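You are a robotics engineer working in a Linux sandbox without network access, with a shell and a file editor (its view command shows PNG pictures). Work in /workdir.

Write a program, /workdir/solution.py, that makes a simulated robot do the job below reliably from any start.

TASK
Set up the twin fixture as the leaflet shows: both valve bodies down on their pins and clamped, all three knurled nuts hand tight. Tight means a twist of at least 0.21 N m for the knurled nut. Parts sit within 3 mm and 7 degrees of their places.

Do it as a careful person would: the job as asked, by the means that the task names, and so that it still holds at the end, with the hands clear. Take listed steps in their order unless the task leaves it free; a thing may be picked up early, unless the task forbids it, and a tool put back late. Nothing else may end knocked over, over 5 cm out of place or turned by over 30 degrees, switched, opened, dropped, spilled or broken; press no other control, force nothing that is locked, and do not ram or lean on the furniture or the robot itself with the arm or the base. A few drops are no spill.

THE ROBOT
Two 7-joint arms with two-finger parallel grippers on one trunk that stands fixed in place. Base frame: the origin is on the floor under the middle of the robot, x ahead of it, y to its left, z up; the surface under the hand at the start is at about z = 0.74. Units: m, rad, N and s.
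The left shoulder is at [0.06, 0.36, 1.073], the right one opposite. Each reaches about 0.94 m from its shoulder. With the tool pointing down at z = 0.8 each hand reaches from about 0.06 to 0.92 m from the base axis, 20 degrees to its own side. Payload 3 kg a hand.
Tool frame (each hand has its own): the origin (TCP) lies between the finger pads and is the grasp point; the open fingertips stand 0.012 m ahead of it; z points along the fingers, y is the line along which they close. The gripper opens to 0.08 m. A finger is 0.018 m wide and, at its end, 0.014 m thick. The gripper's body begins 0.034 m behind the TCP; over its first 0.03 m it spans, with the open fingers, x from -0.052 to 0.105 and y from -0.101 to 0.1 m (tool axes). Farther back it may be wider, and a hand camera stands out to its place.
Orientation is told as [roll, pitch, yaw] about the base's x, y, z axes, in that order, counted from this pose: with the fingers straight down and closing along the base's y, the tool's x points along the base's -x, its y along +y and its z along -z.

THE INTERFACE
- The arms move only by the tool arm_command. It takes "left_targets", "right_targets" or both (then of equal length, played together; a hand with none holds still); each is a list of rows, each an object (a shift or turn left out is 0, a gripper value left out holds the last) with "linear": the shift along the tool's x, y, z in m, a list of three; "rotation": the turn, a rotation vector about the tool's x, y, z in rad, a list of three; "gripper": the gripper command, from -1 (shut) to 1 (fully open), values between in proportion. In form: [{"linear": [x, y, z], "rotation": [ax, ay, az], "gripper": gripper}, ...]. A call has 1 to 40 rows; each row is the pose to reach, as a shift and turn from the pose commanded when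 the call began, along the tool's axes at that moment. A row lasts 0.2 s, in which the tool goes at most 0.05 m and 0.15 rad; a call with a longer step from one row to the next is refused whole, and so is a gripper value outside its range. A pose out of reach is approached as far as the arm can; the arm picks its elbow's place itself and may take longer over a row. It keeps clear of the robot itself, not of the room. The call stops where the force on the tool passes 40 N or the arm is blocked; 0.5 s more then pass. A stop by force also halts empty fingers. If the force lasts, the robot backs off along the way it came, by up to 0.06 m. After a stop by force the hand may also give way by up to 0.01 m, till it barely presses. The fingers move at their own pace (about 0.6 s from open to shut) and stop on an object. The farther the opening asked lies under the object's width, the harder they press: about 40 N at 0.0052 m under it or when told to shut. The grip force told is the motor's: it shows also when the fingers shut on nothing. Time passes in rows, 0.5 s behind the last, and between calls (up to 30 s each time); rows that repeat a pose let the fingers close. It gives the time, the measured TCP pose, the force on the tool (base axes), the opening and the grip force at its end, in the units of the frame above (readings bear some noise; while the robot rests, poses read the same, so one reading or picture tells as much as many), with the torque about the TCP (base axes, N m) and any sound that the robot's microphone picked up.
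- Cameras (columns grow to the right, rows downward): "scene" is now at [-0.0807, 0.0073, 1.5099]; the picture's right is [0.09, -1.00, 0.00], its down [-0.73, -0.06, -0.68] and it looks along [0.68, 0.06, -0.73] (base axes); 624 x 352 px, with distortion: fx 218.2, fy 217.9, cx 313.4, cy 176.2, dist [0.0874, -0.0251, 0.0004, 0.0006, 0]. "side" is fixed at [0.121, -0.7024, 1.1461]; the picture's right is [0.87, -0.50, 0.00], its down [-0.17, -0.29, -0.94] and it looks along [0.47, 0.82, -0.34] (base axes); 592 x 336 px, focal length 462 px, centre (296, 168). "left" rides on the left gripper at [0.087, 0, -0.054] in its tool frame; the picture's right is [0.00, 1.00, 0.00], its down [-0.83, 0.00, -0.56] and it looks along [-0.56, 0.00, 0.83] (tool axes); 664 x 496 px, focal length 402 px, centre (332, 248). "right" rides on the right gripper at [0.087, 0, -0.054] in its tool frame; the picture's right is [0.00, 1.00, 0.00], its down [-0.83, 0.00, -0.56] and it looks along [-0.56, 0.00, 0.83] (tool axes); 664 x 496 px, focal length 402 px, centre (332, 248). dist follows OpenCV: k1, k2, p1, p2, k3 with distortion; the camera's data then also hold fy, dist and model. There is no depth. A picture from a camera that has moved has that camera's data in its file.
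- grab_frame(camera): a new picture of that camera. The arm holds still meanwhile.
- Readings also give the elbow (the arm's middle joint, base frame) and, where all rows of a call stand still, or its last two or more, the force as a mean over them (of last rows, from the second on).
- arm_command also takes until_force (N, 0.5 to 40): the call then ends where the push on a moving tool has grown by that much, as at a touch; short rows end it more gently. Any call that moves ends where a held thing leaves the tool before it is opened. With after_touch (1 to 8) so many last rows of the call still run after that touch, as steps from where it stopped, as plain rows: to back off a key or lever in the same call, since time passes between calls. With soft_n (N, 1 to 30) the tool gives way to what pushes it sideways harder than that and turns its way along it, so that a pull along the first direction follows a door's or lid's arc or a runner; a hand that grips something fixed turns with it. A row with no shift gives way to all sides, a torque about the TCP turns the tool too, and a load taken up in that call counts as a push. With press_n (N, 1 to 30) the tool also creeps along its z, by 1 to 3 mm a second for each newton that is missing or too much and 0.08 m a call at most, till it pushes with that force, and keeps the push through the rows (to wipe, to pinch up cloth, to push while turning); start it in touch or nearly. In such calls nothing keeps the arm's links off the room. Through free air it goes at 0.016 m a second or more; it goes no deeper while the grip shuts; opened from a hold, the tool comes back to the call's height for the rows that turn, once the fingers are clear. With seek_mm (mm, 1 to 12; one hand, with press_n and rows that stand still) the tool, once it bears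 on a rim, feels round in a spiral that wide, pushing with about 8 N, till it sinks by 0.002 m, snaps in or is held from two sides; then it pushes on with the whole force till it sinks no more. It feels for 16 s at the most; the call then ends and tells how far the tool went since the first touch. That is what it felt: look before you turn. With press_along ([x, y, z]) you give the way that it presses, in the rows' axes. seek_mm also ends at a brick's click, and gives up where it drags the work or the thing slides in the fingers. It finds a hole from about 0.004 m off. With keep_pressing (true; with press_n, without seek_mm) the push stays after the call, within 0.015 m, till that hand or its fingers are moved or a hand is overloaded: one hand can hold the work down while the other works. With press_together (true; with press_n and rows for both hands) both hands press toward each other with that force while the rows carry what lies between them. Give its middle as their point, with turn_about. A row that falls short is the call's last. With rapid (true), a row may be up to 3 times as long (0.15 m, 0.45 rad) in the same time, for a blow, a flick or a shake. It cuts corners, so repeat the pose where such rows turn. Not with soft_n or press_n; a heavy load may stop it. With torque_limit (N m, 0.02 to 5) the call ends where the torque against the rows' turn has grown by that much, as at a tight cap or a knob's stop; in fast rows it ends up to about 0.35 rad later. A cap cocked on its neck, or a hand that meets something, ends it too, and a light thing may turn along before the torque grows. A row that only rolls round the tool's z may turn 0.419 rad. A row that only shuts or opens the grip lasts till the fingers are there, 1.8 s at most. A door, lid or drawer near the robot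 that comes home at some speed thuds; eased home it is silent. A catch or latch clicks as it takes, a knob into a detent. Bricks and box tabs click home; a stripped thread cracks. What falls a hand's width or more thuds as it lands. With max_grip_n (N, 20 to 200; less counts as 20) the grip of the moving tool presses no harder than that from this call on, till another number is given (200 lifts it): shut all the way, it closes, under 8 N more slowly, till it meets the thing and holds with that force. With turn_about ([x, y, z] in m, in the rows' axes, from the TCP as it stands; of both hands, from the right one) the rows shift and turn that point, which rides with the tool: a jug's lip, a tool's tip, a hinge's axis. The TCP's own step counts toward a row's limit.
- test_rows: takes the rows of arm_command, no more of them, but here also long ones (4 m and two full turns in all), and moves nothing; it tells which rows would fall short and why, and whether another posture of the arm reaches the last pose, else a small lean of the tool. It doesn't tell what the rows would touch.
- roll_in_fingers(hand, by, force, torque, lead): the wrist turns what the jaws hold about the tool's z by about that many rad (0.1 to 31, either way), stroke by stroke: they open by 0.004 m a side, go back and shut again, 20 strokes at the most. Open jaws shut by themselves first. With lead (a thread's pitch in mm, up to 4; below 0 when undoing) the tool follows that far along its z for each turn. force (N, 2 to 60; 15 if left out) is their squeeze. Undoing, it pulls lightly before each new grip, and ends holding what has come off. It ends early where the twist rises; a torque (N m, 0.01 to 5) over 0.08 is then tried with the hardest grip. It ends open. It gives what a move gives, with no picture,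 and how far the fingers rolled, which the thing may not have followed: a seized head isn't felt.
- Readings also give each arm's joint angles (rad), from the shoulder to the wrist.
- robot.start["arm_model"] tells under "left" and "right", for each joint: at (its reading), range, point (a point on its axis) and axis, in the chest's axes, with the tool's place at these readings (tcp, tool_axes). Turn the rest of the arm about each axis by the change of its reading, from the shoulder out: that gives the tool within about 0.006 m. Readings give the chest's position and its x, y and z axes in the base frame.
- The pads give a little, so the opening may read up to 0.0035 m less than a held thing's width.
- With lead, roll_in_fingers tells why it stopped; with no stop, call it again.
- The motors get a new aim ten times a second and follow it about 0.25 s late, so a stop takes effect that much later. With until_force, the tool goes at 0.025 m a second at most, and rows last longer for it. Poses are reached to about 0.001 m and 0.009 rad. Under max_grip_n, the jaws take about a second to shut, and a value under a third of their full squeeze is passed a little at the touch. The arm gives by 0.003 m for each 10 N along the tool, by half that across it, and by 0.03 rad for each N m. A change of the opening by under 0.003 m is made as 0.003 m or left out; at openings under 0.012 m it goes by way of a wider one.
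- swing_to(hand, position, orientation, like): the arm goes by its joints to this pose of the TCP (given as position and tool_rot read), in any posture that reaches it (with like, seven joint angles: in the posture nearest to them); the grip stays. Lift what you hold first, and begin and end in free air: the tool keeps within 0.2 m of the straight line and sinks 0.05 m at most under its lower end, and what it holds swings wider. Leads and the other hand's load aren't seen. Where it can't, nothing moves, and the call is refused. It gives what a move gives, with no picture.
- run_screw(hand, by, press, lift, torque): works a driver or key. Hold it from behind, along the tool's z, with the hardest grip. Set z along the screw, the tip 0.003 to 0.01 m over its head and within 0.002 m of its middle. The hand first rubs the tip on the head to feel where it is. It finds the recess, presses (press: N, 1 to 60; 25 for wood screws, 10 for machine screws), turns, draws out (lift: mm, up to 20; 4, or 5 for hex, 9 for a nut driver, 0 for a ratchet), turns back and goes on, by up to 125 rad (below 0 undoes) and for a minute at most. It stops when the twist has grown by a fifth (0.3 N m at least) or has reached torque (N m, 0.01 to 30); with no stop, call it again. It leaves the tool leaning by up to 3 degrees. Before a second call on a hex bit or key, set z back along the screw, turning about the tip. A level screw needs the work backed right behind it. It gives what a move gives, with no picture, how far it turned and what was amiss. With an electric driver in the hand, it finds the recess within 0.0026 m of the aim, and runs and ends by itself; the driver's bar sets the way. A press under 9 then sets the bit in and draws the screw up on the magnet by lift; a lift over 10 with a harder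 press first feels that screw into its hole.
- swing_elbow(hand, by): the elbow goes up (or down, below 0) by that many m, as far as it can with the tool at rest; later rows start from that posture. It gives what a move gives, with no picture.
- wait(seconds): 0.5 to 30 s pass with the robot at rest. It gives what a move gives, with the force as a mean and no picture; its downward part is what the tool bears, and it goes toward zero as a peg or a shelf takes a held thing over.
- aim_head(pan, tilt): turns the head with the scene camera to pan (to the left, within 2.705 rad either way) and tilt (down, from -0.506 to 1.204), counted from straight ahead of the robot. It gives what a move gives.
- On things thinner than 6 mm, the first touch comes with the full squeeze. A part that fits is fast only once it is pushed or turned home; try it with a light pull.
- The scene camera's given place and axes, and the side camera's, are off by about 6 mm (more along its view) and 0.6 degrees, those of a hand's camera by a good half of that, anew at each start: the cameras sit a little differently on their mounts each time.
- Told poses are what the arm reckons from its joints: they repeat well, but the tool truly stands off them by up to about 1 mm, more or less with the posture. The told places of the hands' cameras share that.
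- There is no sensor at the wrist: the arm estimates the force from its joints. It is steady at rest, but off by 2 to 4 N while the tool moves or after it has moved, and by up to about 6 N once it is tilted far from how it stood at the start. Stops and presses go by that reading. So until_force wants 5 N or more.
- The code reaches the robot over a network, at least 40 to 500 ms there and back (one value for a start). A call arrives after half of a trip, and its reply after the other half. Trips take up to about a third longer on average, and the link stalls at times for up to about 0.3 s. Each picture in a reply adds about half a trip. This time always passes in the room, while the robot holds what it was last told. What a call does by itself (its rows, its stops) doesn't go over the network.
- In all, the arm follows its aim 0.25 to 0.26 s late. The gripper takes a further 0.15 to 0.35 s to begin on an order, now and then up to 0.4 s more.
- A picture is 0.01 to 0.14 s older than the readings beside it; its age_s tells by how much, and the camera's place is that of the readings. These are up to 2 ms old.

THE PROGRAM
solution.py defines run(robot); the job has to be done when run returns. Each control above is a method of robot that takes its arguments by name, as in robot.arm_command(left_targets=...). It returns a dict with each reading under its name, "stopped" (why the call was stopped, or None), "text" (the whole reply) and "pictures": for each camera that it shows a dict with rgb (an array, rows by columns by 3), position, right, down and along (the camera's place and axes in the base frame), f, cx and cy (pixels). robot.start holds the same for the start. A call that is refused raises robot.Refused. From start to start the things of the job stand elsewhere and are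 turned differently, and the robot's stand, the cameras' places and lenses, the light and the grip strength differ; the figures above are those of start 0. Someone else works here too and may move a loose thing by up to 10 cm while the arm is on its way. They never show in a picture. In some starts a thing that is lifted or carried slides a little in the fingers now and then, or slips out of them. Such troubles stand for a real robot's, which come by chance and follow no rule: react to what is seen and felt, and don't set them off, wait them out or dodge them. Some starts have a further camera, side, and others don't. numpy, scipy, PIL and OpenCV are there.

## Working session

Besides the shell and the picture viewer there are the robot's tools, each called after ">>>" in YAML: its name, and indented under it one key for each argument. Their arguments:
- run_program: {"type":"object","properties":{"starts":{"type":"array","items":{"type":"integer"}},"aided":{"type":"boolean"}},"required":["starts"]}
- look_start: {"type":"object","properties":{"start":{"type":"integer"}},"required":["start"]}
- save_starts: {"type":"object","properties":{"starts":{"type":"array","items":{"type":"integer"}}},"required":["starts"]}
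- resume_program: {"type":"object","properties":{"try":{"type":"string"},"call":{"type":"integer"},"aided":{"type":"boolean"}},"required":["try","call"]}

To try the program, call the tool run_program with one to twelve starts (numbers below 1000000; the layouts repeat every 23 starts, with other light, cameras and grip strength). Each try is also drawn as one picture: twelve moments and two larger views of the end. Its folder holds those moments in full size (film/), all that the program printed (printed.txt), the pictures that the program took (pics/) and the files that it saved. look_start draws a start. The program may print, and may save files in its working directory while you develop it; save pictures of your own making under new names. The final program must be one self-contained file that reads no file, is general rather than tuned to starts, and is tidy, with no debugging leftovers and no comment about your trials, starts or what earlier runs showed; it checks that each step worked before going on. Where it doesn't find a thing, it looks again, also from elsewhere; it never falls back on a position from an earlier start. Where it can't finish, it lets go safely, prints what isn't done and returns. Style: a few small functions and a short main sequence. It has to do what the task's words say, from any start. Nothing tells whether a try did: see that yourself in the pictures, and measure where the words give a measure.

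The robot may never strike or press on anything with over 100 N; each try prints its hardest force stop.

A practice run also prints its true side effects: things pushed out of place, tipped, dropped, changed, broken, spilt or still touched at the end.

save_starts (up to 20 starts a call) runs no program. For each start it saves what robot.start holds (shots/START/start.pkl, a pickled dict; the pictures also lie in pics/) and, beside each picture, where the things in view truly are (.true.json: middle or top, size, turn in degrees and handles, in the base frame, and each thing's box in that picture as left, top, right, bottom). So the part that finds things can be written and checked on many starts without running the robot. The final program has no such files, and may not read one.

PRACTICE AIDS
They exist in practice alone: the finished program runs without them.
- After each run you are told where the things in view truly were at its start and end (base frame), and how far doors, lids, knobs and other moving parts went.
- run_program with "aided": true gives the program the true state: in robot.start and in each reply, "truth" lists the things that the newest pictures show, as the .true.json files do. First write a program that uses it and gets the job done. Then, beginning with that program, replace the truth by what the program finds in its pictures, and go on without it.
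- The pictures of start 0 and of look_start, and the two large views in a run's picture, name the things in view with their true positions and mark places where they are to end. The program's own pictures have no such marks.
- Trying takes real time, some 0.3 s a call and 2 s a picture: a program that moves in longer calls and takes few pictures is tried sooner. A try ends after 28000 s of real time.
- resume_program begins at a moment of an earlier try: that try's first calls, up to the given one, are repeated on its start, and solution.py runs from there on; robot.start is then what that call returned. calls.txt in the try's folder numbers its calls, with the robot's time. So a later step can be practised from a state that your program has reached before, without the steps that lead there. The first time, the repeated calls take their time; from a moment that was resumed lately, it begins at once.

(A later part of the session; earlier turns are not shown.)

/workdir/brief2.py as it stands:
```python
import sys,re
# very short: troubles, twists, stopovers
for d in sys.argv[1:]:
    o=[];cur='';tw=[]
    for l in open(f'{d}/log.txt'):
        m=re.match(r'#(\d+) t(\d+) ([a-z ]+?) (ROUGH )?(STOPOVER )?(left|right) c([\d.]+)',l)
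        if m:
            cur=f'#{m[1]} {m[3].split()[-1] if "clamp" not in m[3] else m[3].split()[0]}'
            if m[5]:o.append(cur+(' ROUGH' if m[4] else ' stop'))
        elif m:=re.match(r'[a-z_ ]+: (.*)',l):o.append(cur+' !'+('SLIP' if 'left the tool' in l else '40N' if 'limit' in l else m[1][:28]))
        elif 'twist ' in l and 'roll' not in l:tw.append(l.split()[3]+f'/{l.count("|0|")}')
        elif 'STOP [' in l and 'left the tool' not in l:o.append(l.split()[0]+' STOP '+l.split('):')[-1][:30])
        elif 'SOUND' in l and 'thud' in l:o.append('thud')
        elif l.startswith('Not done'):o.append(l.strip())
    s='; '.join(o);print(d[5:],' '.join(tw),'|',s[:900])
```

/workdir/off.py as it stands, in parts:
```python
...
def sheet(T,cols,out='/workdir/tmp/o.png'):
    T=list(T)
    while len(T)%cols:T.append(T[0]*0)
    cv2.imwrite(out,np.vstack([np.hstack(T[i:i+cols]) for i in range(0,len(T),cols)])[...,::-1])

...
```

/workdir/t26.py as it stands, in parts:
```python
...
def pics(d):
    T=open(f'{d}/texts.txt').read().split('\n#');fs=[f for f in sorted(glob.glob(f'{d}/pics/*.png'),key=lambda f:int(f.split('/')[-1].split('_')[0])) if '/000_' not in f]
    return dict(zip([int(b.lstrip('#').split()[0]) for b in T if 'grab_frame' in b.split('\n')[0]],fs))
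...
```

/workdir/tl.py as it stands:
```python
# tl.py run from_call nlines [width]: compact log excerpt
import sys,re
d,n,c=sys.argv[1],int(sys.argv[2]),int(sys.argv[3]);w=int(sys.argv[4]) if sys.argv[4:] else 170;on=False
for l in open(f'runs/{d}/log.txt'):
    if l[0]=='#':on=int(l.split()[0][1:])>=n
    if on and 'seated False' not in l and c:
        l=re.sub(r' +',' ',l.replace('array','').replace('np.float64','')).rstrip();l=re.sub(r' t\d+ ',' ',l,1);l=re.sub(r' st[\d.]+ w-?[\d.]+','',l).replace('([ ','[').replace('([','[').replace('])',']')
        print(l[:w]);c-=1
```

>>> run_program:
  starts: [122,123,124,125,126,127,128,129,130,131,132,134]

```text
start 122: the program ran to its end; ended at 1385 s after 566 calls; force stops 0; side effects: none; picture: runs/023_start122/film.png
truly, at the start (base frame, m): locating pin middle [0.562, 0.437, 0.757], turned 114.0 degrees; locating pin middle [0.516, 0.505, 0.757], turned 126.0 degrees; locating pin middle [0.769, 0.303, 0.757], turned 61.0 degrees; locating pin middle [0.543, 0.158, 0.749], turned -87.0 degrees; heel post middle [0.78, 0.499, 0.764], turned -142.0 degrees; valve body middle [0.488, 0.342, 0.75], turned 59.0 degrees; strap clamp middle [0.551, -0.087, 0.746], turned -142.0 degrees; heel post middle [0.775, 0.181, 0.764], turned -159.0 degrees; valve body middle [0.566, 0.635, 0.75], turned 136.0 degrees; strap clamp middle [0.679, -0.194, 0.746], turned -108.0 degrees; bridge clamp middle [0.596, -0.371, 0.748], turned -147.0 degrees; thick washer middle [0.758, 0.015, 0.763], turned -87.0 degrees; thick washer middle [0.761, -0.045, 0.763], turned -87.0 degrees; thick washer middle [0.764, -0.105, 0.763], turned -87.0 degrees; knurled nut middle [0.548, -0.219, 0.749], turned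 -127.0 degrees; knurled nut middle [0.511, -0.008, 0.749], turned 153.0 degrees
truly, at the end (base frame, m): locating pin middle [0.64, 0.122, 0.765], turned 82.0 degrees; locating pin middle [0.64, 0.178, 0.765], turned 50.0 degrees; locating pin middle [0.64, 0.078, 0.765], turned 30.0 degrees; locating pin middle [0.64, 0.222, 0.765], turned 153.0 degrees; heel post middle [0.64, 0.284, 0.772], turned 171.0 degrees; valve body middle [0.64, 0.099, 0.78], turned 90.0 degrees; strap clamp middle [0.64, 0.039, 0.796], turned 90.0 degrees; heel post middle [0.64, 0.016, 0.772], turned 172.0 degrees; valve body middle [0.64, 0.2, 0.78], turned 90.0 degrees; strap clamp middle [0.64, 0.261, 0.796], turned -90.0 degrees; bridge clamp middle [0.64, 0.149, 0.793], turned -90.0 degrees; thick washer middle [0.64, 0.255, 0.804], turned -133.0 degrees; thick washer middle [0.64, 0.15, 0.804], turned -26.0 degrees; thick washer middle [0.64, 0.045, 0.804], turned 17.0 degrees; knurled nut middle [0.64, 0.046, 0.816], turned -78.0 degrees; knurled nut middle [0.64, 0.254, 0.816], turned -95.0 degrees
Done: all parts are seated and the nuts are tight.

start 123: the program ran to its end; ended at 1643 s after 710 calls; force stops 0; side effects: none; picture: runs/023_start123/film.png
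truly, at the start (base frame, m): locating pin middle [0.588, 0.517, 0.757], turned -103.0 degrees; locating pin middle [0.412, 0.07, 0.757], turned 140.0 degrees; locating pin middle [0.455, -0.057, 0.757], turned 160.0 degrees; locating pin middle [0.716, 0.216, 0.757], turned 43.0 degrees; heel post middle [0.727, 0.128, 0.764], turned -178.0 degrees; valve body middle [0.508, 0.411, 0.75], turned 101.0 degrees; strap clamp middle [0.544, -0.417, 0.746], turned 34.0 degrees; heel post middle [0.712, -0.002, 0.764], turned 172.0 degrees; valve body middle [0.46, 0.252, 0.75], turned -27.0 degrees; strap clamp middle [0.428, -0.283, 0.746], turned -90.0 degrees; bridge clamp middle [0.534, -0.156, 0.748], turned 18.0 degrees; thick washer middle [0.697, -0.187, 0.763], turned -125.0 degrees; thick washer middle [0.662, -0.236, 0.763], turned -125.0 degrees; thick washer middle [0.628, -0.285, 0.763], turned -125.0 degrees; knurled nut middle [0.495, 0.115, 0.749], turned 105.0 degrees; knurled nut middle [0.546, -0.285, 0.749], turned -131.0 degrees
truly, at the end (base frame, m): locating pin middle [0.59, 0.022, 0.765], turned -159.0 degrees; locating pin middle [0.59, 0.078, 0.765], turned 142.0 degrees; locating pin middle [0.59, 0.122, 0.765], turned -179.0 degrees; locating pin middle [0.59, -0.022, 0.765], turned -16.0 degrees; heel post middle [0.59, 0.184, 0.772], turned 134.0 degrees; valve body middle [0.59, 0.1, 0.78], turned 89.0 degrees; strap clamp middle [0.59, -0.061, 0.796], turned 90.0 degrees; heel post middle [0.59, -0.084, 0.772], turned -130.0 degrees; valve body middle [0.591, -0.001, 0.78], turned -90.0 degrees; strap clamp middle [0.591, 0.161, 0.796], turned -89.0 degrees; bridge clamp middle [0.59, 0.05, 0.793], turned 90.0 degrees; thick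 washer middle [0.59, 0.05, 0.804], turned -139.0 degrees; thick washer middle [0.59, -0.055, 0.804], turned -80.0 degrees; knurled nut middle [0.59, 0.154, 0.816], turned 92.0 degrees; knurled nut middle [0.59, -0.054, 0.816], turned -28.0 degrees; knurled nut middle [0.59, 0.05, 0.816], turned -81.0 degrees
Done: all parts are seated and the nuts are tight.

start 124: the program ran to its end; ended at 1316 s after 558 calls; force stops 0; side effects: none; picture: runs/023_start124/film.png
truly, at the start (base frame, m): locating pin middle [0.817, 0.299, 0.757], turned -76.0 degrees; locating pin middle [0.598, 0.197, 0.757], turned 122.0 degrees; locating pin middle [0.769, 0.485, 0.757], turned 141.0 degrees; locating pin middle [0.852, 0.381, 0.757], turned 110.0 degrees; heel post middle [0.52, 0.163, 0.764], turned -110.0 degrees; valve body middle [0.79, 0.195, 0.75], turned 71.0 degrees; strap clamp middle [0.565, 0.088, 0.746], turned -97.0 degrees; heel post middle [0.485, 0.254, 0.764], turned 159.0 degrees; valve body middle [0.537, 0.455, 0.75], turned -102.0 degrees; strap clamp middle [0.516, -0.374, 0.746], turned 0.0 degrees; bridge clamp middle [0.854, -0.41, 0.748], turned -158.0 degrees; thick washer middle [0.761, -0.169, 0.763], turned -63.0 degrees; thick washer middle [0.789, -0.222, 0.763], turned -63.0 degrees; thick washer middle [0.816, -0.275, 0.763], turned -63.0 degrees; knurled nut middle [0.567, -0.266, 0.749], turned -158.0 degrees; knurled nut middle [0.783, 0.07, 0.749], turned 150.0 degrees
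truly, at the end (base frame, m): locating pin middle [0.69, 0.022, 0.765], turned -135.0 degrees; locating pin middle [0.69, -0.022, 0.765], turned 76.0 degrees; locating pin middle [0.69, 0.078, 0.765], turned 31.0 degrees; heel post middle [0.69, -0.084, 0.772], turned -125.0 degrees; valve body middle [0.691, 0.1, 0.78], turned 90.0 degrees; strap clamp middle [0.689, 0.161, 0.796], turned -91.0 degrees; heel post middle [0.69, 0.184, 0.772], turned 142.0 degrees; valve body middle [0.69, -0.001, 0.78], turned -90.0 degrees; strap clamp middle [0.69, -0.061, 0.796], turned 91.0 degrees; bridge clamp middle [0.691, 0.05, 0.793], turned -90.0 degrees; thick washer middle [0.69, 0.153, 0.804], turned -91.0 degrees; thick washer middle [0.69, 0.05, 0.804], turned -45.0 degrees; thick washer middle [0.69, -0.053, 0.804], turned -59.0 degrees; knurled nut middle [0.69, 0.05, 0.816], turned -101.0 degrees; knurled nut middle [0.69, 0.154, 0.816], turned -52.0 degrees; knurled nut middle [0.69, -0.054, 0.816], turned -177.0 degrees
Done: all parts are seated and the nuts are tight.

start 125: the program ran to its end; ended at 1252 s after 476 calls; force stops 0; side effects: none; picture: runs/023_start125/film.png
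truly, at the start (base frame, m): locating pin middle [0.599, 0.501, 0.757], turned 38.0 degrees; locating pin middle [0.51, 0.49, 0.757], turned 153.0 degrees; locating pin middle [0.714, 0.307, 0.757], turned -47.0 degrees; locating pin middle [0.449, 0.138, 0.749], turned 91.0 degrees; heel post middle [0.378, 0.493, 0.764], turned -177.0 degrees; valve body middle [0.412, 0.321, 0.75], turned -103.0 degrees; strap clamp middle [0.5, -0.266, 0.746], turned 163.0 degrees; heel post middle [0.365, 0.017, 0.764], turned 36.0 degrees; valve body middle [0.404, 0.194, 0.75], turned 163.0 degrees; strap clamp middle [0.681, -0.425, 0.746], turned 161.0 degrees; bridge clamp middle [0.442, -0.391, 0.748], turned -52.0 degrees; thick washer middle [0.647, -0.232, 0.763], turned -110.0 degrees; thick washer middle [0.627, -0.288, 0.763], turned -110.0 degrees; thick washer middle [0.607, -0.345, 0.763], turned -110.0 degrees; knurled nut middle [0.656, -0.012, 0.749], turned 144.0 degrees; knurled nut middle [0.386, -0.098, 0.749], turned 149.0 degrees
truly, at the end (base frame, m): locating pin middle [0.54, 0.028, 0.765], turned 8.0 degrees; locating pin middle [0.54, -0.028, 0.765], turned 125.0 degrees; locating pin middle [0.54, -0.072, 0.765], turned -92.0 degrees; locating pin middle [0.54, 0.072, 0.765], turned -61.0 degrees; heel post middle [0.54, 0.134, 0.772], turned 123.0 degrees; valve body middle [0.54, 0.05, 0.78], turned -90.0 degrees; strap clamp middle [0.54, 0.111, 0.796], turned -90.0 degrees; heel post middle [0.54, -0.134, 0.772], turned 8.0 degrees; valve body middle [0.54, -0.051, 0.78], turned 89.0 degrees; strap clamp middle [0.54, -0.11, 0.796], turned 90.0 degrees; bridge clamp middle [0.54, 0.0, 0.793], turned -90.0 degrees; thick washer middle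 [0.54, -0.105, 0.804], turned -65.0 degrees; knurled nut middle [0.54, 0.104, 0.816], turned -79.0 degrees; knurled nut middle [0.54, 0.0, 0.816], turned -165.0 degrees; knurled nut middle [0.54, -0.104, 0.816], turned 16.0 degrees
Done: all parts are seated and the nuts are tight.

start 126: the program ran to its end; ended at 1224 s after 473 calls; force stops 0; side effects: none; picture: runs/023_start126/film.png
truly, at the start (base frame, m): locating pin middle [0.712, 0.304, 0.757], turned 53.0 degrees; locating pin middle [0.64, 0.337, 0.749], turned 113.0 degrees; locating pin middle [0.785, 0.01, 0.757], turned -120.0 degrees; locating pin middle [0.547, 0.442, 0.757], turned 171.0 degrees; heel post middle [0.803, 0.222, 0.764], turned -37.0 degrees; valve body middle [0.572, 0.201, 0.75], turned -69.0 degrees; strap clamp middle [0.527, -0.078, 0.746], turned 121.0 degrees; heel post middle [0.801, 0.442, 0.764], turned 17.0 degrees; valve body middle [0.789, 0.14, 0.75], turned -131.0 degrees; strap clamp middle [0.592, -0.175, 0.746], turned 135.0 degrees; bridge clamp middle [0.498, 0.13, 0.748], turned -92.0 degrees; thick washer middle [0.838, -0.147, 0.763], turned -96.0 degrees; thick washer middle [0.832, -0.207, 0.763], turned -96.0 degrees; thick washer middle [0.825, -0.267, 0.763], turned -96.0 degrees; knurled nut middle [0.749, -0.236, 0.749], turned 81.0 degrees; knurled nut middle [0.599, -0.323, 0.749], turned -122.0 degrees
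truly, at the end (base frame, m): locating pin middle [0.69, 0.072, 0.765], turned 23.0 degrees; locating pin middle [0.69, 0.172, 0.765], turned -92.0 degrees; locating pin middle [0.69, 0.028, 0.765], turned -136.0 degrees; locating pin middle [0.69, 0.128, 0.765], turned 111.0 degrees; heel post middle [0.69, -0.034, 0.772], turned 25.0 degrees; valve body middle [0.691, 0.15, 0.78], turned -90.0 degrees; strap clamp middle [0.691, 0.211, 0.796], turned -90.0 degrees; heel post middle [0.69, 0.234, 0.772], turned -14.0 degrees; valve body middle [0.69, 0.049, 0.78], turned -91.0 degrees; strap clamp middle [0.69, -0.011, 0.796], turned 91.0 degrees; bridge clamp middle [0.691, 0.099, 0.793], turned -90.0 degrees; thick washer middle [0.69, 0.204, 0.804], turned -112.0 degrees; thick washer middle [0.69, 0.1, 0.804], turned -30.0 degrees; thick washer middle [0.689, -0.004, 0.804], turned -59.0 degrees; knurled nut middle [0.69, 0.204, 0.816], turned -138.0 degrees; knurled nut middle [0.69, 0.1, 0.816], turned -100.0 degrees
Done: all parts are seated and the nuts are tight.

start 127: the program ran to its end; ended at 1334 s after 532 calls; force stops 0; side effects: none; picture: runs/023_start127/film.png
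truly, at the start (base frame, m): locating pin middle [0.718, 0.335, 0.757], turned 29.0 degrees; locating pin middle [0.647, 0.17, 0.757], turned -32.0 degrees; locating pin middle [0.475, 0.169, 0.757], turned -80.0 degrees; locating pin middle [0.761, 0.466, 0.757], turned 13.0 degrees; heel post middle [0.651, 0.013, 0.764], turned -122.0 degrees; valve body middle [0.357, 0.218, 0.75], turned 103.0 degrees; strap clamp middle [0.49, -0.201, 0.746], turned 7.0 degrees; heel post middle [0.676, 0.328, 0.764], turned -137.0 degrees; valve body middle [0.363, 0.399, 0.75], turned 78.0 degrees; strap clamp middle [0.356, -0.216, 0.746], turned 55.0 degrees; bridge clamp middle [0.349, -0.089, 0.748], turned 113.0 degrees; thick washer middle [0.662, -0.223, 0.763], turned -101.0 degrees; thick washer middle [0.651, -0.281, 0.763], turned -101.0 degrees; thick washer middle [0.639, -0.34, 0.763], turned -101.0 degrees; knurled nut middle [0.432, 0.034, 0.749], turned 17.0 degrees; knurled nut middle [0.421, -0.033, 0.749], turned 107.0 degrees
truly, at the end (base frame, m): locating pin middle [0.54, 0.078, 0.765], turned -1.0 degrees; locating pin middle [0.54, 0.022, 0.765], turned -152.0 degrees; locating pin middle [0.54, -0.022, 0.765], turned -121.0 degrees; locating pin middle [0.54, 0.122, 0.765], turned -17.0 degrees; heel post middle [0.54, -0.084, 0.772], turned -62.0 degrees; valve body middle [0.54, 0.0, 0.78], turned 90.0 degrees; strap clamp middle [0.541, 0.16, 0.796], turned -90.0 degrees; heel post middle [0.54, 0.184, 0.772], turned -165.0 degrees; valve body middle [0.54, 0.1, 0.78], turned 90.0 degrees; strap clamp middle [0.541, -0.061, 0.796], turned 90.0 degrees; bridge clamp middle [0.54, 0.051, 0.793], turned 90.0 degrees; thick washer middle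 [0.54, 0.05, 0.804], turned -56.0 degrees; thick washer middle [0.54, -0.054, 0.804], turned -116.0 degrees; knurled nut middle [0.54, 0.154, 0.816], turned -6.0 degrees; knurled nut middle [0.54, 0.05, 0.816], turned 179.0 degrees; knurled nut middle [0.54, -0.054, 0.816], turned -147.0 degrees
Done: all parts are seated and the nuts are tight.

start 128: the program ran to its end; ended at 1436 s after 441 calls; force stops 0; side effects: none; picture: runs/023_start128/film.png
truly, at the start (base frame, m): locating pin middle [0.662, 0.206, 0.749], turned 158.0 degrees; locating pin middle [0.426, 0.212, 0.757], turned 81.0 degrees; locating pin middle [0.687, 0.081, 0.757], turned -30.0 degrees; locating pin middle [0.711, 0.254, 0.757], turned 71.0 degrees; heel post middle [0.463, 0.183, 0.764], turned 28.0 degrees; valve body middle [0.485, 0.337, 0.75], turned 150.0 degrees; strap clamp middle [0.43, -0.018, 0.746], turned -15.0 degrees; heel post middle [0.559, 0.225, 0.764], turned -38.0 degrees; valve body middle [0.448, 0.08, 0.75], turned -43.0 degrees; strap clamp middle [0.478, -0.212, 0.746], turned -79.0 degrees; bridge clamp middle [0.697, -0.139, 0.748], turned 3.0 degrees; thick washer middle [0.627, -0.317, 0.763], turned -78.0 degrees; thick washer middle [0.639, -0.376, 0.763], turned -78.0 degrees; thick washer middle [0.651, -0.435, 0.763], turned -78.0 degrees; knurled nut middle [0.848, -0.388, 0.749], turned 99.0 degrees; knurled nut middle [0.718, -0.232, 0.749], turned -84.0 degrees
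truly, at the end (base frame, m): locating pin middle [0.59, -0.028, 0.765], turned 66.0 degrees; locating pin middle [0.59, -0.072, 0.765], turned -76.0 degrees; locating pin middle [0.59, 0.028, 0.765], turned 54.0 degrees; heel post middle [0.59, -0.134, 0.772], turned 15.0 degrees; valve body middle [0.59, 0.05, 0.78], turned 90.0 degrees; strap clamp middle [0.591, 0.111, 0.796], turned -90.0 degrees; heel post middle [0.59, 0.134, 0.772], turned -54.0 degrees; valve body middle [0.59, -0.051, 0.78], turned -90.0 degrees; strap clamp middle [0.59, -0.111, 0.796], turned 91.0 degrees; bridge clamp middle [0.59, -0.001, 0.793], turned -90.0 degrees; thick washer middle [0.59, 0.103, 0.804], turned -93.0 degrees; thick washer middle [0.59, -0.001, 0.804], turned -48.0 degrees; thick washer middle [0.589, -0.104, 0.804], turned 42.0 degrees; knurled nut middle [0.59, 0.0, 0.816], turned 177.0 degrees; knurled nut middle [0.59, 0.104, 0.816], turned -29.0 degrees; knurled nut middle [0.59, -0.104, 0.816], turned -56.0 degrees
Done: all parts are seated and the nuts are tight.

start 129: the program ran to its end; ended at 1295 s after 502 calls; force stops 0; side effects: none; picture: runs/023_start129/film.png
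truly, at the start (base frame, m): locating pin middle [0.502, 0.386, 0.757], turned 177.0 degrees; locating pin middle [0.77, 0.588, 0.757], turned -165.0 degrees; locating pin middle [0.761, 0.165, 0.757], turned 6.0 degrees; locating pin middle [0.761, 0.344, 0.757], turned -86.0 degrees; heel post middle [0.765, 0.527, 0.764], turned -87.0 degrees; valve body middle [0.518, 0.264, 0.75], turned 106.0 degrees; strap clamp middle [0.815, -0.192, 0.746], turned 101.0 degrees; heel post middle [0.894, 0.58, 0.764], turned -85.0 degrees; valve body middle [0.454, 0.539, 0.75], turned 75.0 degrees; strap clamp middle [0.484, 0.111, 0.746], turned 13.0 degrees; bridge clamp middle [0.607, -0.08, 0.748], turned -53.0 degrees; thick washer middle [0.674, -0.07, 0.763], turned -91.0 degrees; thick washer middle [0.673, -0.13, 0.763], turned -91.0 degrees; thick washer middle [0.672, -0.19, 0.763], turned -91.0 degrees; knurled nut middle [0.751, -0.225, 0.749], turned 145.0 degrees; knurled nut middle [0.536, -0.07, 0.749], turned -58.0 degrees
truly, at the end (base frame, m): locating pin middle [0.64, 0.178, 0.765], turned 144.0 degrees; locating pin middle [0.64, 0.222, 0.765], turned -167.0 degrees; locating pin middle [0.64, 0.078, 0.765], turned -24.0 degrees; locating pin middle [0.64, 0.122, 0.765], turned -113.0 degrees; heel post middle [0.64, 0.016, 0.772], turned -133.0 degrees; valve body middle [0.64, 0.099, 0.78], turned 90.0 degrees; strap clamp middle [0.64, 0.039, 0.796], turned 91.0 degrees; heel post middle [0.64, 0.284, 0.772], turned -176.0 degrees; valve body middle [0.641, 0.2, 0.78], turned 90.0 degrees; strap clamp middle [0.64, 0.261, 0.796], turned -90.0 degrees; bridge clamp middle [0.64, 0.149, 0.793], turned -90.0 degrees; thick washer middle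 [0.64, 0.254, 0.804], turned -61.0 degrees; thick washer middle [0.64, 0.149, 0.804], turned -2.0 degrees; thick washer middle [0.639, 0.045, 0.804], turned -60.0 degrees; knurled nut middle [0.64, 0.046, 0.816], turned -133.0 degrees; knurled nut middle [0.64, 0.15, 0.816], turned 24.0 degrees
Done: all parts are seated and the nuts are tight.

start 130: the program ran to its end; ended at 1341 s after 409 calls; force stops 0; side effects: none; picture: runs/023_start130/film.png
truly, at the start (base frame, m): locating pin middle [0.675, 0.497, 0.757], turned 43.0 degrees; locating pin middle [0.415, 0.087, 0.757], turned -151.0 degrees; locating pin middle [0.406, 0.135, 0.757], turned -82.0 degrees; locating pin middle [0.713, 0.2, 0.757], turned -21.0 degrees; heel post middle [0.542, 0.228, 0.764], turned 175.0 degrees; valve body middle [0.759, 0.351, 0.75], turned 151.0 degrees; strap clamp middle [0.48, 0.073, 0.746], turned -65.0 degrees; heel post middle [0.451, 0.532, 0.764], turned 25.0 degrees; valve body middle [0.482, 0.363, 0.75], turned 36.0 degrees; strap clamp middle [0.423, -0.018, 0.746], turned -150.0 degrees; bridge clamp middle [0.667, -0.477, 0.748], turned -99.0 degrees; thick washer middle [0.721, -0.093, 0.763], turned -123.0 degrees; thick washer middle [0.688, -0.144, 0.763], turned -123.0 degrees; thick washer middle [0.656, -0.194, 0.763], turned -123.0 degrees; knurled nut middle [0.501, -0.175, 0.749], turned 29.0 degrees; knurled nut middle [0.741, -0.303, 0.749], turned -22.0 degrees
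truly, at the end (base frame, m): locating pin middle [0.59, 0.122, 0.765], turned 29.0 degrees; locating pin middle [0.59, -0.022, 0.765], turned -121.0 degrees; locating pin middle [0.59, 0.022, 0.765], turned -96.0 degrees; locating pin middle [0.59, 0.078, 0.765], turned -67.0 degrees; heel post middle [0.59, -0.084, 0.772], turned -173.0 degrees; valve body middle [0.59, -0.001, 0.78], turned 89.0 degrees; strap clamp middle [0.59, -0.061, 0.796], turned 91.0 degrees; heel post middle [0.59, 0.184, 0.772], turned -35.0 degrees; valve body middle [0.591, 0.1, 0.78], turned -90.0 degrees; strap clamp middle [0.591, 0.16, 0.796], turned -90.0 degrees; bridge clamp middle [0.591, 0.05, 0.793], turned -90.0 degrees; thick washer middle [0.59, 0.049, 0.804], turned -123.0 degrees; thick washer middle [0.589, -0.055, 0.804], turned -92.0 degrees; knurled nut middle [0.59, 0.154, 0.816], turned 114.0 degrees; knurled nut middle [0.59, 0.05, 0.816], turned -10.0 degrees; knurled nut middle [0.59, -0.054, 0.816], turned -112.0 degrees
Done: all parts are seated and the nuts are tight.

start 131: the program ran to its end; ended at 1370 s after 575 calls; force stops 0; side effects: none; picture: runs/023_start131/film.png
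truly, at the start (base frame, m): locating pin middle [0.599, 0.04, 0.757], turned 7.0 degrees; locating pin middle [0.638, 0.112, 0.757], turned 150.0 degrees; locating pin middle [0.949, 0.3, 0.757], turned 85.0 degrees; locating pin middle [0.702, 0.231, 0.757], turned 170.0 degrees; heel post middle [0.558, 0.173, 0.764], turned 132.0 degrees; valve body middle [0.627, 0.38, 0.75], turned -153.0 degrees; strap clamp middle [0.606, -0.335, 0.746], turned -91.0 degrees; heel post middle [0.835, 0.393, 0.764], turned 164.0 degrees; valve body middle [0.588, -0.024, 0.75], turned 21.0 degrees; strap clamp middle [0.682, -0.304, 0.746], turned 126.0 degrees; bridge clamp middle [0.582, -0.109, 0.748], turned -175.0 degrees; thick washer middle [0.836, -0.278, 0.763], turned -96.0 degrees; thick washer middle [0.829, -0.337, 0.763], turned -96.0 degrees; thick washer middle [0.823, -0.397, 0.763], turned -96.0 degrees; knurled nut middle [0.849, -0.112, 0.749], turned 6.0 degrees; knurled nut middle [0.802, -0.515, 0.749], turned 39.0 degrees
truly, at the end (base frame, m): locating pin middle [0.74, -0.122, 0.765], turned -25.0 degrees; locating pin middle [0.74, -0.078, 0.765], turned 135.0 degrees; locating pin middle [0.74, 0.022, 0.765], turned 173.0 degrees; locating pin middle [0.74, -0.022, 0.765], turned 140.0 degrees; heel post middle [0.74, -0.184, 0.772], turned 117.0 degrees; valve body middle [0.741, 0.0, 0.78], turned 90.0 degrees; strap clamp middle [0.74, -0.161, 0.796], turned 91.0 degrees; heel post middle [0.74, 0.084, 0.772], turned 137.0 degrees; valve body middle [0.74, -0.1, 0.78], turned 90.0 degrees; strap clamp middle [0.74, 0.061, 0.796], turned -90.0 degrees; bridge clamp middle [0.741, -0.051, 0.793], turned -90.0 degrees; thick washer middle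 [0.74, 0.054, 0.804], turned -98.0 degrees; thick washer middle [0.74, -0.051, 0.804], turned -51.0 degrees; thick washer middle [0.74, -0.154, 0.804], turned -47.0 degrees; knurled nut middle [0.74, 0.054, 0.816], turned -17.0 degrees; knurled nut middle [0.74, -0.154, 0.816], turned 87.0 degrees
Done: all parts are seated and the nuts are tight.

start 132: the program ran to its end; ended at 1577 s after 608 calls; force stops 0; side effects: none; picture: runs/023_start132/film.png
truly, at the start (base frame, m): locating pin middle [0.88, 0.368, 0.757], turned 114.0 degrees; locating pin middle [0.831, 0.021, 0.757], turned 110.0 degrees; locating pin middle [0.865, 0.132, 0.757], turned -2.0 degrees; locating pin middle [0.611, 0.437, 0.757], turned -163.0 degrees; heel post middle [0.592, 0.075, 0.764], turned -28.0 degrees; valve body middle [0.597, 0.302, 0.75], turned 0.0 degrees; strap clamp middle [0.612, -0.205, 0.746], turned -102.0 degrees; heel post middle [0.606, -0.061, 0.764], turned -166.0 degrees; valve body middle [0.629, 0.149, 0.75], turned 158.0 degrees; strap clamp middle [0.707, -0.541, 0.746], turned -143.0 degrees; bridge clamp middle [0.573, -0.391, 0.748], turned -96.0 degrees; thick washer middle [0.822, -0.329, 0.763], turned -125.0 degrees; thick washer middle [0.788, -0.378, 0.763], turned -125.0 degrees; thick washer middle [0.754, -0.428, 0.763], turned -125.0 degrees; knurled nut middle [0.554, -0.101, 0.749], turned 134.0 degrees; knurled nut middle [0.628, -0.347, 0.749], turned 70.0 degrees
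truly, at the end (base frame, m): locating pin middle [0.74, -0.122, 0.765], turned 10.0 degrees; locating pin middle [0.74, 0.022, 0.765], turned 169.0 degrees; locating pin middle [0.74, -0.022, 0.765], turned -16.0 degrees; locating pin middle [0.74, -0.078, 0.765], turned 169.0 degrees; heel post middle [0.74, 0.084, 0.772], turned -55.0 degrees; valve body middle [0.741, 0.0, 0.78], turned -90.0 degrees; strap clamp middle [0.741, 0.061, 0.796], turned -90.0 degrees; heel post middle [0.74, -0.184, 0.772], turned -166.0 degrees; valve body middle [0.74, -0.1, 0.78], turned 90.0 degrees; strap clamp middle [0.74, -0.16, 0.796], turned 91.0 degrees; bridge clamp middle [0.741, -0.05, 0.793], turned -90.0 degrees; thick washer middle [0.74, 0.054, 0.804], turned -135.0 degrees; thick washer middle [0.74, -0.051, 0.804], turned -34.0 degrees; thick washer middle [0.739, -0.154, 0.804], turned -77.0 degrees; knurled nut middle [0.74, -0.05, 0.816], turned 82.0 degrees; knurled nut middle [0.74, -0.154, 0.816], turned 112.0 degrees
Done: all parts are seated and the nuts are tight.

start 134: the program ran to its end; ended at 1296 s after 567 calls; force stops 0; side effects: none; picture: runs/023_start134/film.png
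truly, at the start (base frame, m): locating pin middle [0.593, 0.448, 0.757], turned -179.0 degrees; locating pin middle [0.467, 0.422, 0.757], turned 79.0 degrees; locating pin middle [0.629, 0.491, 0.757], turned 107.0 degrees; locating pin middle [0.784, 0.052, 0.757], turned -15.0 degrees; heel post middle [0.819, 0.346, 0.764], turned -113.0 degrees; valve body middle [0.534, 0.151, 0.75], turned 162.0 degrees; strap clamp middle [0.784, -0.078, 0.746], turned -133.0 degrees; heel post middle [0.673, 0.59, 0.764], turned -83.0 degrees; valve body middle [0.577, 0.253, 0.75], turned 21.0 degrees; strap clamp middle [0.526, -0.258, 0.746], turned -8.0 degrees; bridge clamp middle [0.518, 0.053, 0.748], turned 63.0 degrees; thick washer middle [0.788, -0.183, 0.763], turned -80.0 degrees; thick washer middle [0.798, -0.242, 0.763], turned -80.0 degrees; thick washer middle [0.809, -0.301, 0.763], turned -80.0 degrees; knurled nut middle [0.577, 0.038, 0.749], turned -19.0 degrees; knurled nut middle [0.63, -0.175, 0.749], turned -162.0 degrees
truly, at the end (base frame, m): locating pin middle [0.69, 0.128, 0.765], turned 105.0 degrees; locating pin middle [0.69, 0.072, 0.765], turned 49.0 degrees; locating pin middle [0.69, 0.028, 0.765], turned 75.0 degrees; heel post middle [0.69, -0.034, 0.772], turned -83.0 degrees; valve body middle [0.69, 0.05, 0.78], turned 90.0 degrees; strap clamp middle [0.691, 0.212, 0.796], turned -89.0 degrees; heel post middle [0.69, 0.234, 0.772], turned -128.0 degrees; valve body middle [0.69, 0.15, 0.78], turned -90.0 degrees; strap clamp middle [0.691, -0.01, 0.796], turned 90.0 degrees; bridge clamp middle [0.691, 0.1, 0.793], turned 90.0 degrees; thick washer middle [0.69, 0.204, 0.804], turned -33.0 degrees; thick washer middle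 [0.69, 0.1, 0.804], turned -66.0 degrees; thick washer middle [0.69, -0.004, 0.804], turned -46.0 degrees; knurled nut middle [0.69, 0.204, 0.816], turned -26.0 degrees; knurled nut middle [0.69, 0.1, 0.816], turned -124.0 degrees; knurled nut middle [0.69, -0.004, 0.816], turned 0.0 degrees
Done: all parts are seated and the nuts are tight.
```

```bash
cd /workdir && python3 brief2.py runs/023_* 2>&1 | cut -c1-600
```

```text
023_start122 0.32/3 0.33/3 0.38/3 | #72 pin stop; #173 strap stop
023_start123 0.46/3 0.40/3 0.49/3 | #36 pin !the grip missed; #50 pin !it would not go down; #149 pin stop; #161 pin !it would not go down; #223 pin ROUGH; #234 pin stop
023_start124 0.38/3 0.29/3 0.36/3 | #98 body stop
023_start125 0.47/2 0.50/2 0.45/3 | #74 pin stop
023_start126 0.49/3 0.48/2 0.47/1 | #72 pin stop; #207 washer !it is not where it was seen; #260 nut stop
023_start127 0.38/3 0.47/2 0.38/3 | #36 pin !SLIP
023_start128 0.48/1 0.51/1 0.51/2 | #74 pin ROUGH; #74 pin !the grip missed; #88 pin ROUGH; #88 pin !it would not go down; #109 pin ROUGH; #119 pin stop; #119 pin !it is not where it was seen; #130 pin stop
023_start129 0.48/2 0.43/3 0.42/3 | 
023_start130 0.48/2 0.47/1 0.49/1 | #159 strap !it lies the other way up; #178 strap stop; #178 strap !it lies the other way up; #269 nut !the grip missed
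023_start131 0.30/3 0.33/3 0.33/3 | #74 pin stop; #261 nut stop
023_start132 0.45/3 0.48/3 0.35/3 | #36 pin stop; #75 pin stop; #182 strap stop; #273 nut !it would not go down; #309 nut stop
023_start134 0.34/3 0.32/3 0.29/3 | #160 strap stop; #211 washer stop
```

```bash
cd /workdir && python3 tl.py 023_start123 35 44 150 2>/dev/null
```

```text
#35 survey [589.8 49.7 760.5 0. 0. -0. ] [[-1. , -1.7, 2.5, 0.2, 0.1, 0.5], [-0.3, 2.2, -8.2, 0.2, 0.1, -0. ]] [-0.7 -2. -0.3 0. 0. 0. ] leaflet 20 [(
#36 locating pin left c0.9 w8 (0.455,-0.058,0.037) y-90 p-0 -> (0.590,-0.022,0.045) y-75 p-0
#38 located [-0.8 0.8 0. ] 0.0deg sc 0.86 loose 17
locating pin: the grip missed
#49 stray [([-178.2, 19.7, -3. ], 0.89, 0), [-1.5, 468. , -3. ], 0.81, 0), ([128.5, 166.3, -3. ], 0.66, 0), ([-212.9, -83. , -11.1], 0.79, 90)]
#49 search -> False [([411.6, 69.4, 757.5], 0.89, 1), ([588.3, 517.7, 757.5], 0.81, 1), ([718.3, 216. , 757.5], 0.66, 1), ([376.9, -33.2, 749.4], 0.79
#50 locating pin left c0.9 w8 (0.412,0.069,0.037) y-104 p-0 -> (0.590,-0.022,0.045) y-75 p-0
#52 located [-0.4 0.4 0. ] 0.0deg sc 0.88 loose 17
#57 in hand [ 0.8 -2.7 -3.6] [-0. 1.8 0. ] sc 0.75 w 6.8
#58 feel True [ 1.2 -0.4 9.8] F [1.0, -0.3, 0.5]
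#60 in hand [-0.2 0.4 0. ] [-0. 0.3 -0. ] sc 0.58 w 6.8
#61 feel True [0.6 0.2 9.6] F [0.9, 0.0, 1.0]
#63 in hand [-0.1 0.3 0. ] [-0. 0.3 -0. ] sc 0.60 w 6.8
#64 feel True [0.8 0.2 9.4] F [0.6, 0.5, 0.9]
#66 in hand [-0.1 0.3 0. ] [ 0. 0.4 -0. ] sc 0.60 w 6.8
#67 feel True [ 0.9 -0.7 9.6] F [0.3, 0.3, 0.1]
#69 in hand [-0.1 0.2 0. ] [ 0. 0.3 -0. ] sc 0.62 w 7.0
#70 feel True [0.5 0.5 9.7] F [1.4, -0.5, 0.4]
#72 in hand [-0. 0.2 0. ] [-0. 0.3 -0. ] sc 0.62 w 7.0
#73 feel True [ 0.9 -0.9 9.7] F [0.9, -0.3, 0.7]
#75 in hand [-0. 0.1 0. ] [-0. 0.3 0. ] sc 0.59 w 7.0
#76 feel True [ 0.7 -0.6 9.6] F [0.5, -0.5, 1.4]
#78 in hand [-0. 0.1 0. ] [-0. 0.2 0. ] sc 0.58 w 7.0
#79 feel True [0.4 0.5 9.7] F [0.7, 0.3, 1.9]
#81 in hand [0. 0.1 0. ] [-0. 0.3 -0. ] sc 0.60 w 7.0
#82 feel True [ 0.1 -0.2 9.6] F [0.2, 0.3, 1.9]
#84 in hand [-0. 0.1 0. ] [-0. 0.2 0. ] sc 0.58 w 7.0
#85 feel True [ 0.4 -0.3 9.7] F [1.2, -0.4, -0.2]
#87 in hand [-0. 0.2 -0. ] [0. 0.1 0. ] sc 0.59 w 6.8
#88 feel True [-0.1 -1. 9.5] F [0.6, 0.0, 1.0]
#90 in hand [ 0. 0.1 -0. ] [-0. 0.1 0. ] sc 0.60 w 6.8
#91 feel True [ 1.1 -0.3 9.7] F [1.2, 0.7, 0.8]
#93 in hand [-0. 0.1 0. ] [0. 0.1 0. ] sc 0.63 w 6.8
#94 feel True [ 1. -0.6 9.6] F [-0.1, 0.8, 0.1]
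#96 in hand [-0.1 0. 0. ] [0. 0.1 0. ] sc 0.59 w 7.0
#97 feel True [ 0.6 -0.5 9.7] F [0.5, 0.9, 2.2]
#100 in hand [-0.1 0. -3. ] [0. 4. 0.] sc 0.64 w 7.0
#101 feel False [ 0.7 0.7 -1.9] F [0.7, 1.2, 1.9]
locating pin: it would not go down
#102 feel True [ 0.7 0.7 201. ] F [0.0, 1.3, 2.2]
#110 stray [[-1.5, 468. , -3. ], 0.81, 0), ([128.5, 166.3, -3. ], 0.66, 0), ([-212.9, -83. , -11.1], 0.79, 90), ([-177.3, 25.4, -3. ], 0.79, 0)]
#110 search -> False [([588.3, 517.7, 757.5], 0.81, 1), ([718.3, 216. , 757.5], 0.66, 1), ([376.9, -33.2, 749.4], 0.79, 0), ([412.6, 75.1, 757.5], 0.7
#111 locating pin left c0.9 w8 (0.718,0.216,0.037) y-30 p-0 -> (0.590,-0.022,0.045) y-90 p-0
#113 located [-2.1 -1. 0. ] 0.0deg sc 0.86 loose 17
```

```bash
cd /workdir && python3 tl.py 023_start123 111 14 150 2>/dev/null;  python3 tl.py 023_start123 149 16 150 2>/dev/null; python3 tl.py 023_start123 205 18 150 2>/dev/null; cat > t63.py <<'EOF'
# crops of the held part: t63.py run call...
from t26 import *
d='runs/'+sys.argv[1];P=pics(d);T=[]
for n in sys.argv[2:]:
    f=P[min(k for k in P if k>=int(n))];im=cv2.imread(f)[30:330,182:482,::-1];im=cv2.resize((255*(im/255)**0.75).astype(np.uint8),(330,330),interpolation=cv2.INTER_CUBIC)
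    cv2.putText(im,n,(3,14),0,0.5,(255,255,0),1);T.append(im)
sheet(T,4)
EOF
python3 t63.py 023_start123 57 60 96 100 118 156 168 207
```

```text
#111 locating pin left c0.9 w8 (0.718,0.216,0.037) y-30 p-0 -> (0.590,-0.022,0.045) y-90 p-0
#113 located [-2.1 -1. 0. ] 0.0deg sc 0.86 loose 17
#118 in hand [-0. 0. -0.] [-0. 0.3 -0. ] sc 0.87 w 6.8
#119 feel True [ 0.4 -0.1 -0.1] F [0.3, 0.0, 1.4]
#122 seated True [ 0.1 -0.3 -0. ] 0.65
#123 locating pin left c1.7 w8 (0.588,0.518,0.037) y-15 p-0 -> (0.590,0.022,0.045) y-75 p-0
#125 located [-0.2 -0.5 0. ] 0.0deg sc 0.90 loose 16
#131 in hand [ 0.2 -0. -0.7] [-0.1 -0.3 -0. ] sc 0.61 w 6.8
#132 feel False [ 0.6 -0.4 -0.5] F [0.5, 1.6, 4.7]
#135 seated True [ 0.1 -0.2 -0. ] 0.54
#136 locating pin left c0.6 w8 (0.413,0.075,0.037) y-80 p-0 -> (0.590,0.078,0.045) y-75 p-0
#138 located [-0.5 -0.1 0. ] 0.0deg sc 0.91 loose 15
#143 in hand [-0.1 0.5 -0.1] [-0. -0.4 -0. ] sc 0.64 w 7.0
#144 feel False [ 0.3 -0.1 0.2] F [0.8, 2.7, 5.8]
#149 locating pin STOPOVER right c15.6 w18 (0.385,-0.035,0.017) y164 p-30 -> (0.541,0.005,0.046) y135 p60
#151 located [ 0.2 -0.4 0. ] 0.8deg sc 0.67 loose 14
#156 in hand [ 0.3 -0.3 -0.1] [0. 0.7 0. ] sc 0.62 w 16.4
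#157 feel False [-0.2 -0.9 -0.6] F [-3.9, -3.2, 10.1]
#161 locating pin left c0.6 w8 (0.546,-0.000,0.057) y-75 p-0 -> (0.590,0.122,0.045) y-60 p-0
#163 located [-0.2 1.1 0.5] 0.0deg sc 0.86 loose 14
#168 in hand [ 1.5 -2.4 -2.1] [-0. 1.1 -0. ] sc 0.81 w 6.8
#169 feel True [ 0.8 -0.2 10.2] F [-0.2, 0.8, 1.3]
#171 in hand [-0.2 0.4 0. ] [-0. 0.4 -0. ] sc 0.59 w 6.8
#172 feel True [ 1.2 -0.2 10.1] F [1.6, 0.2, 0.9]
#174 in hand [-0.1 0.1 0. ] [-0. 0.2 -0. ] sc 0.60 w 6.8
#175 feel True [ 0.5 0.5 10.4] F [1.3, -0.5, 0.1]
#177 in hand [-0.1 0.1 0. ] [-0. 0.3 -0. ] sc 0.60 w 6.8
#178 feel True [ 0.1 0.5 10.4] F [0.2, 0.8, 0.6]
#180 in hand [-0. 0. 0.] [-0. 0.3 -0. ] sc 0.60 w 6.8
#181 feel True [ 0.9 -0.2 10.3] F [0.7, 1.2, 0.6]
#205 feel True [ 0.7 0.1 10.5] F [1.1, 0.4, 1.0]
#207 in hand [-0.1 0.1 0. ] [-0. 0.3 -0. ] sc 0.60 w 7.0
#208 feel True [ 0.7 -0.8 10.5] F [0.7, 0.2, 0.5]
#211 in hand [-0.2 0.5 -0. ] [-0. 0.3 -0. ] sc 0.67 w 6.8
#212 feel True [ 1.3 0.1 -0.4] F [0.6, 0.3, 1.3]
locating pin: it would not go down
#213 feel True [ -0.1 0.1 199.7] F [1.0, 0.0, 0.4]
#221 stray [([-37. , -70.5, 8.9], 0.48, 90)]
#221 search -> False [([552.9, -20.8, 769.4], 0.48, 0)] TRUE []
#223 locating pin ROUGH STOPOVER right c47.9 w34 (0.552,-0.021,0.036) y20 p-17 -> (0.469,-0.031,0.016) y20 p-17
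#225 located [ 0.3 -0.4 0. ] 1.3deg sc 0.58 loose 14
#230 feel False [-0.7 -0.5 -0.5] F [-3.2, 0.7, 3.8]
#234 locating pin STOPOVER left c15.9 w18 (0.469,-0.023,0.017) y-83 p-25 -> (0.540,-0.006,0.045) y-135 p65
#236 located [0.7 0.8 0. ] 0.2deg sc 0.63 loose 14
#242 in hand [ 0.2 0.1 -0.1] [0. 0.8 0. ] sc 0.89 w 16.6
#243 feel True [ 1.1 -0.4 -0.5] F [-1.4, 3.7, -1.1]
#246 locating pin left c0.7 w8 (0.546,-0.000,0.057) y-90 p-0 -> (0.590,0.122,0.045) y-120 p-0
#248 located [0.1 0.2 0. ] 0.0deg sc 0.78 loose 14
```

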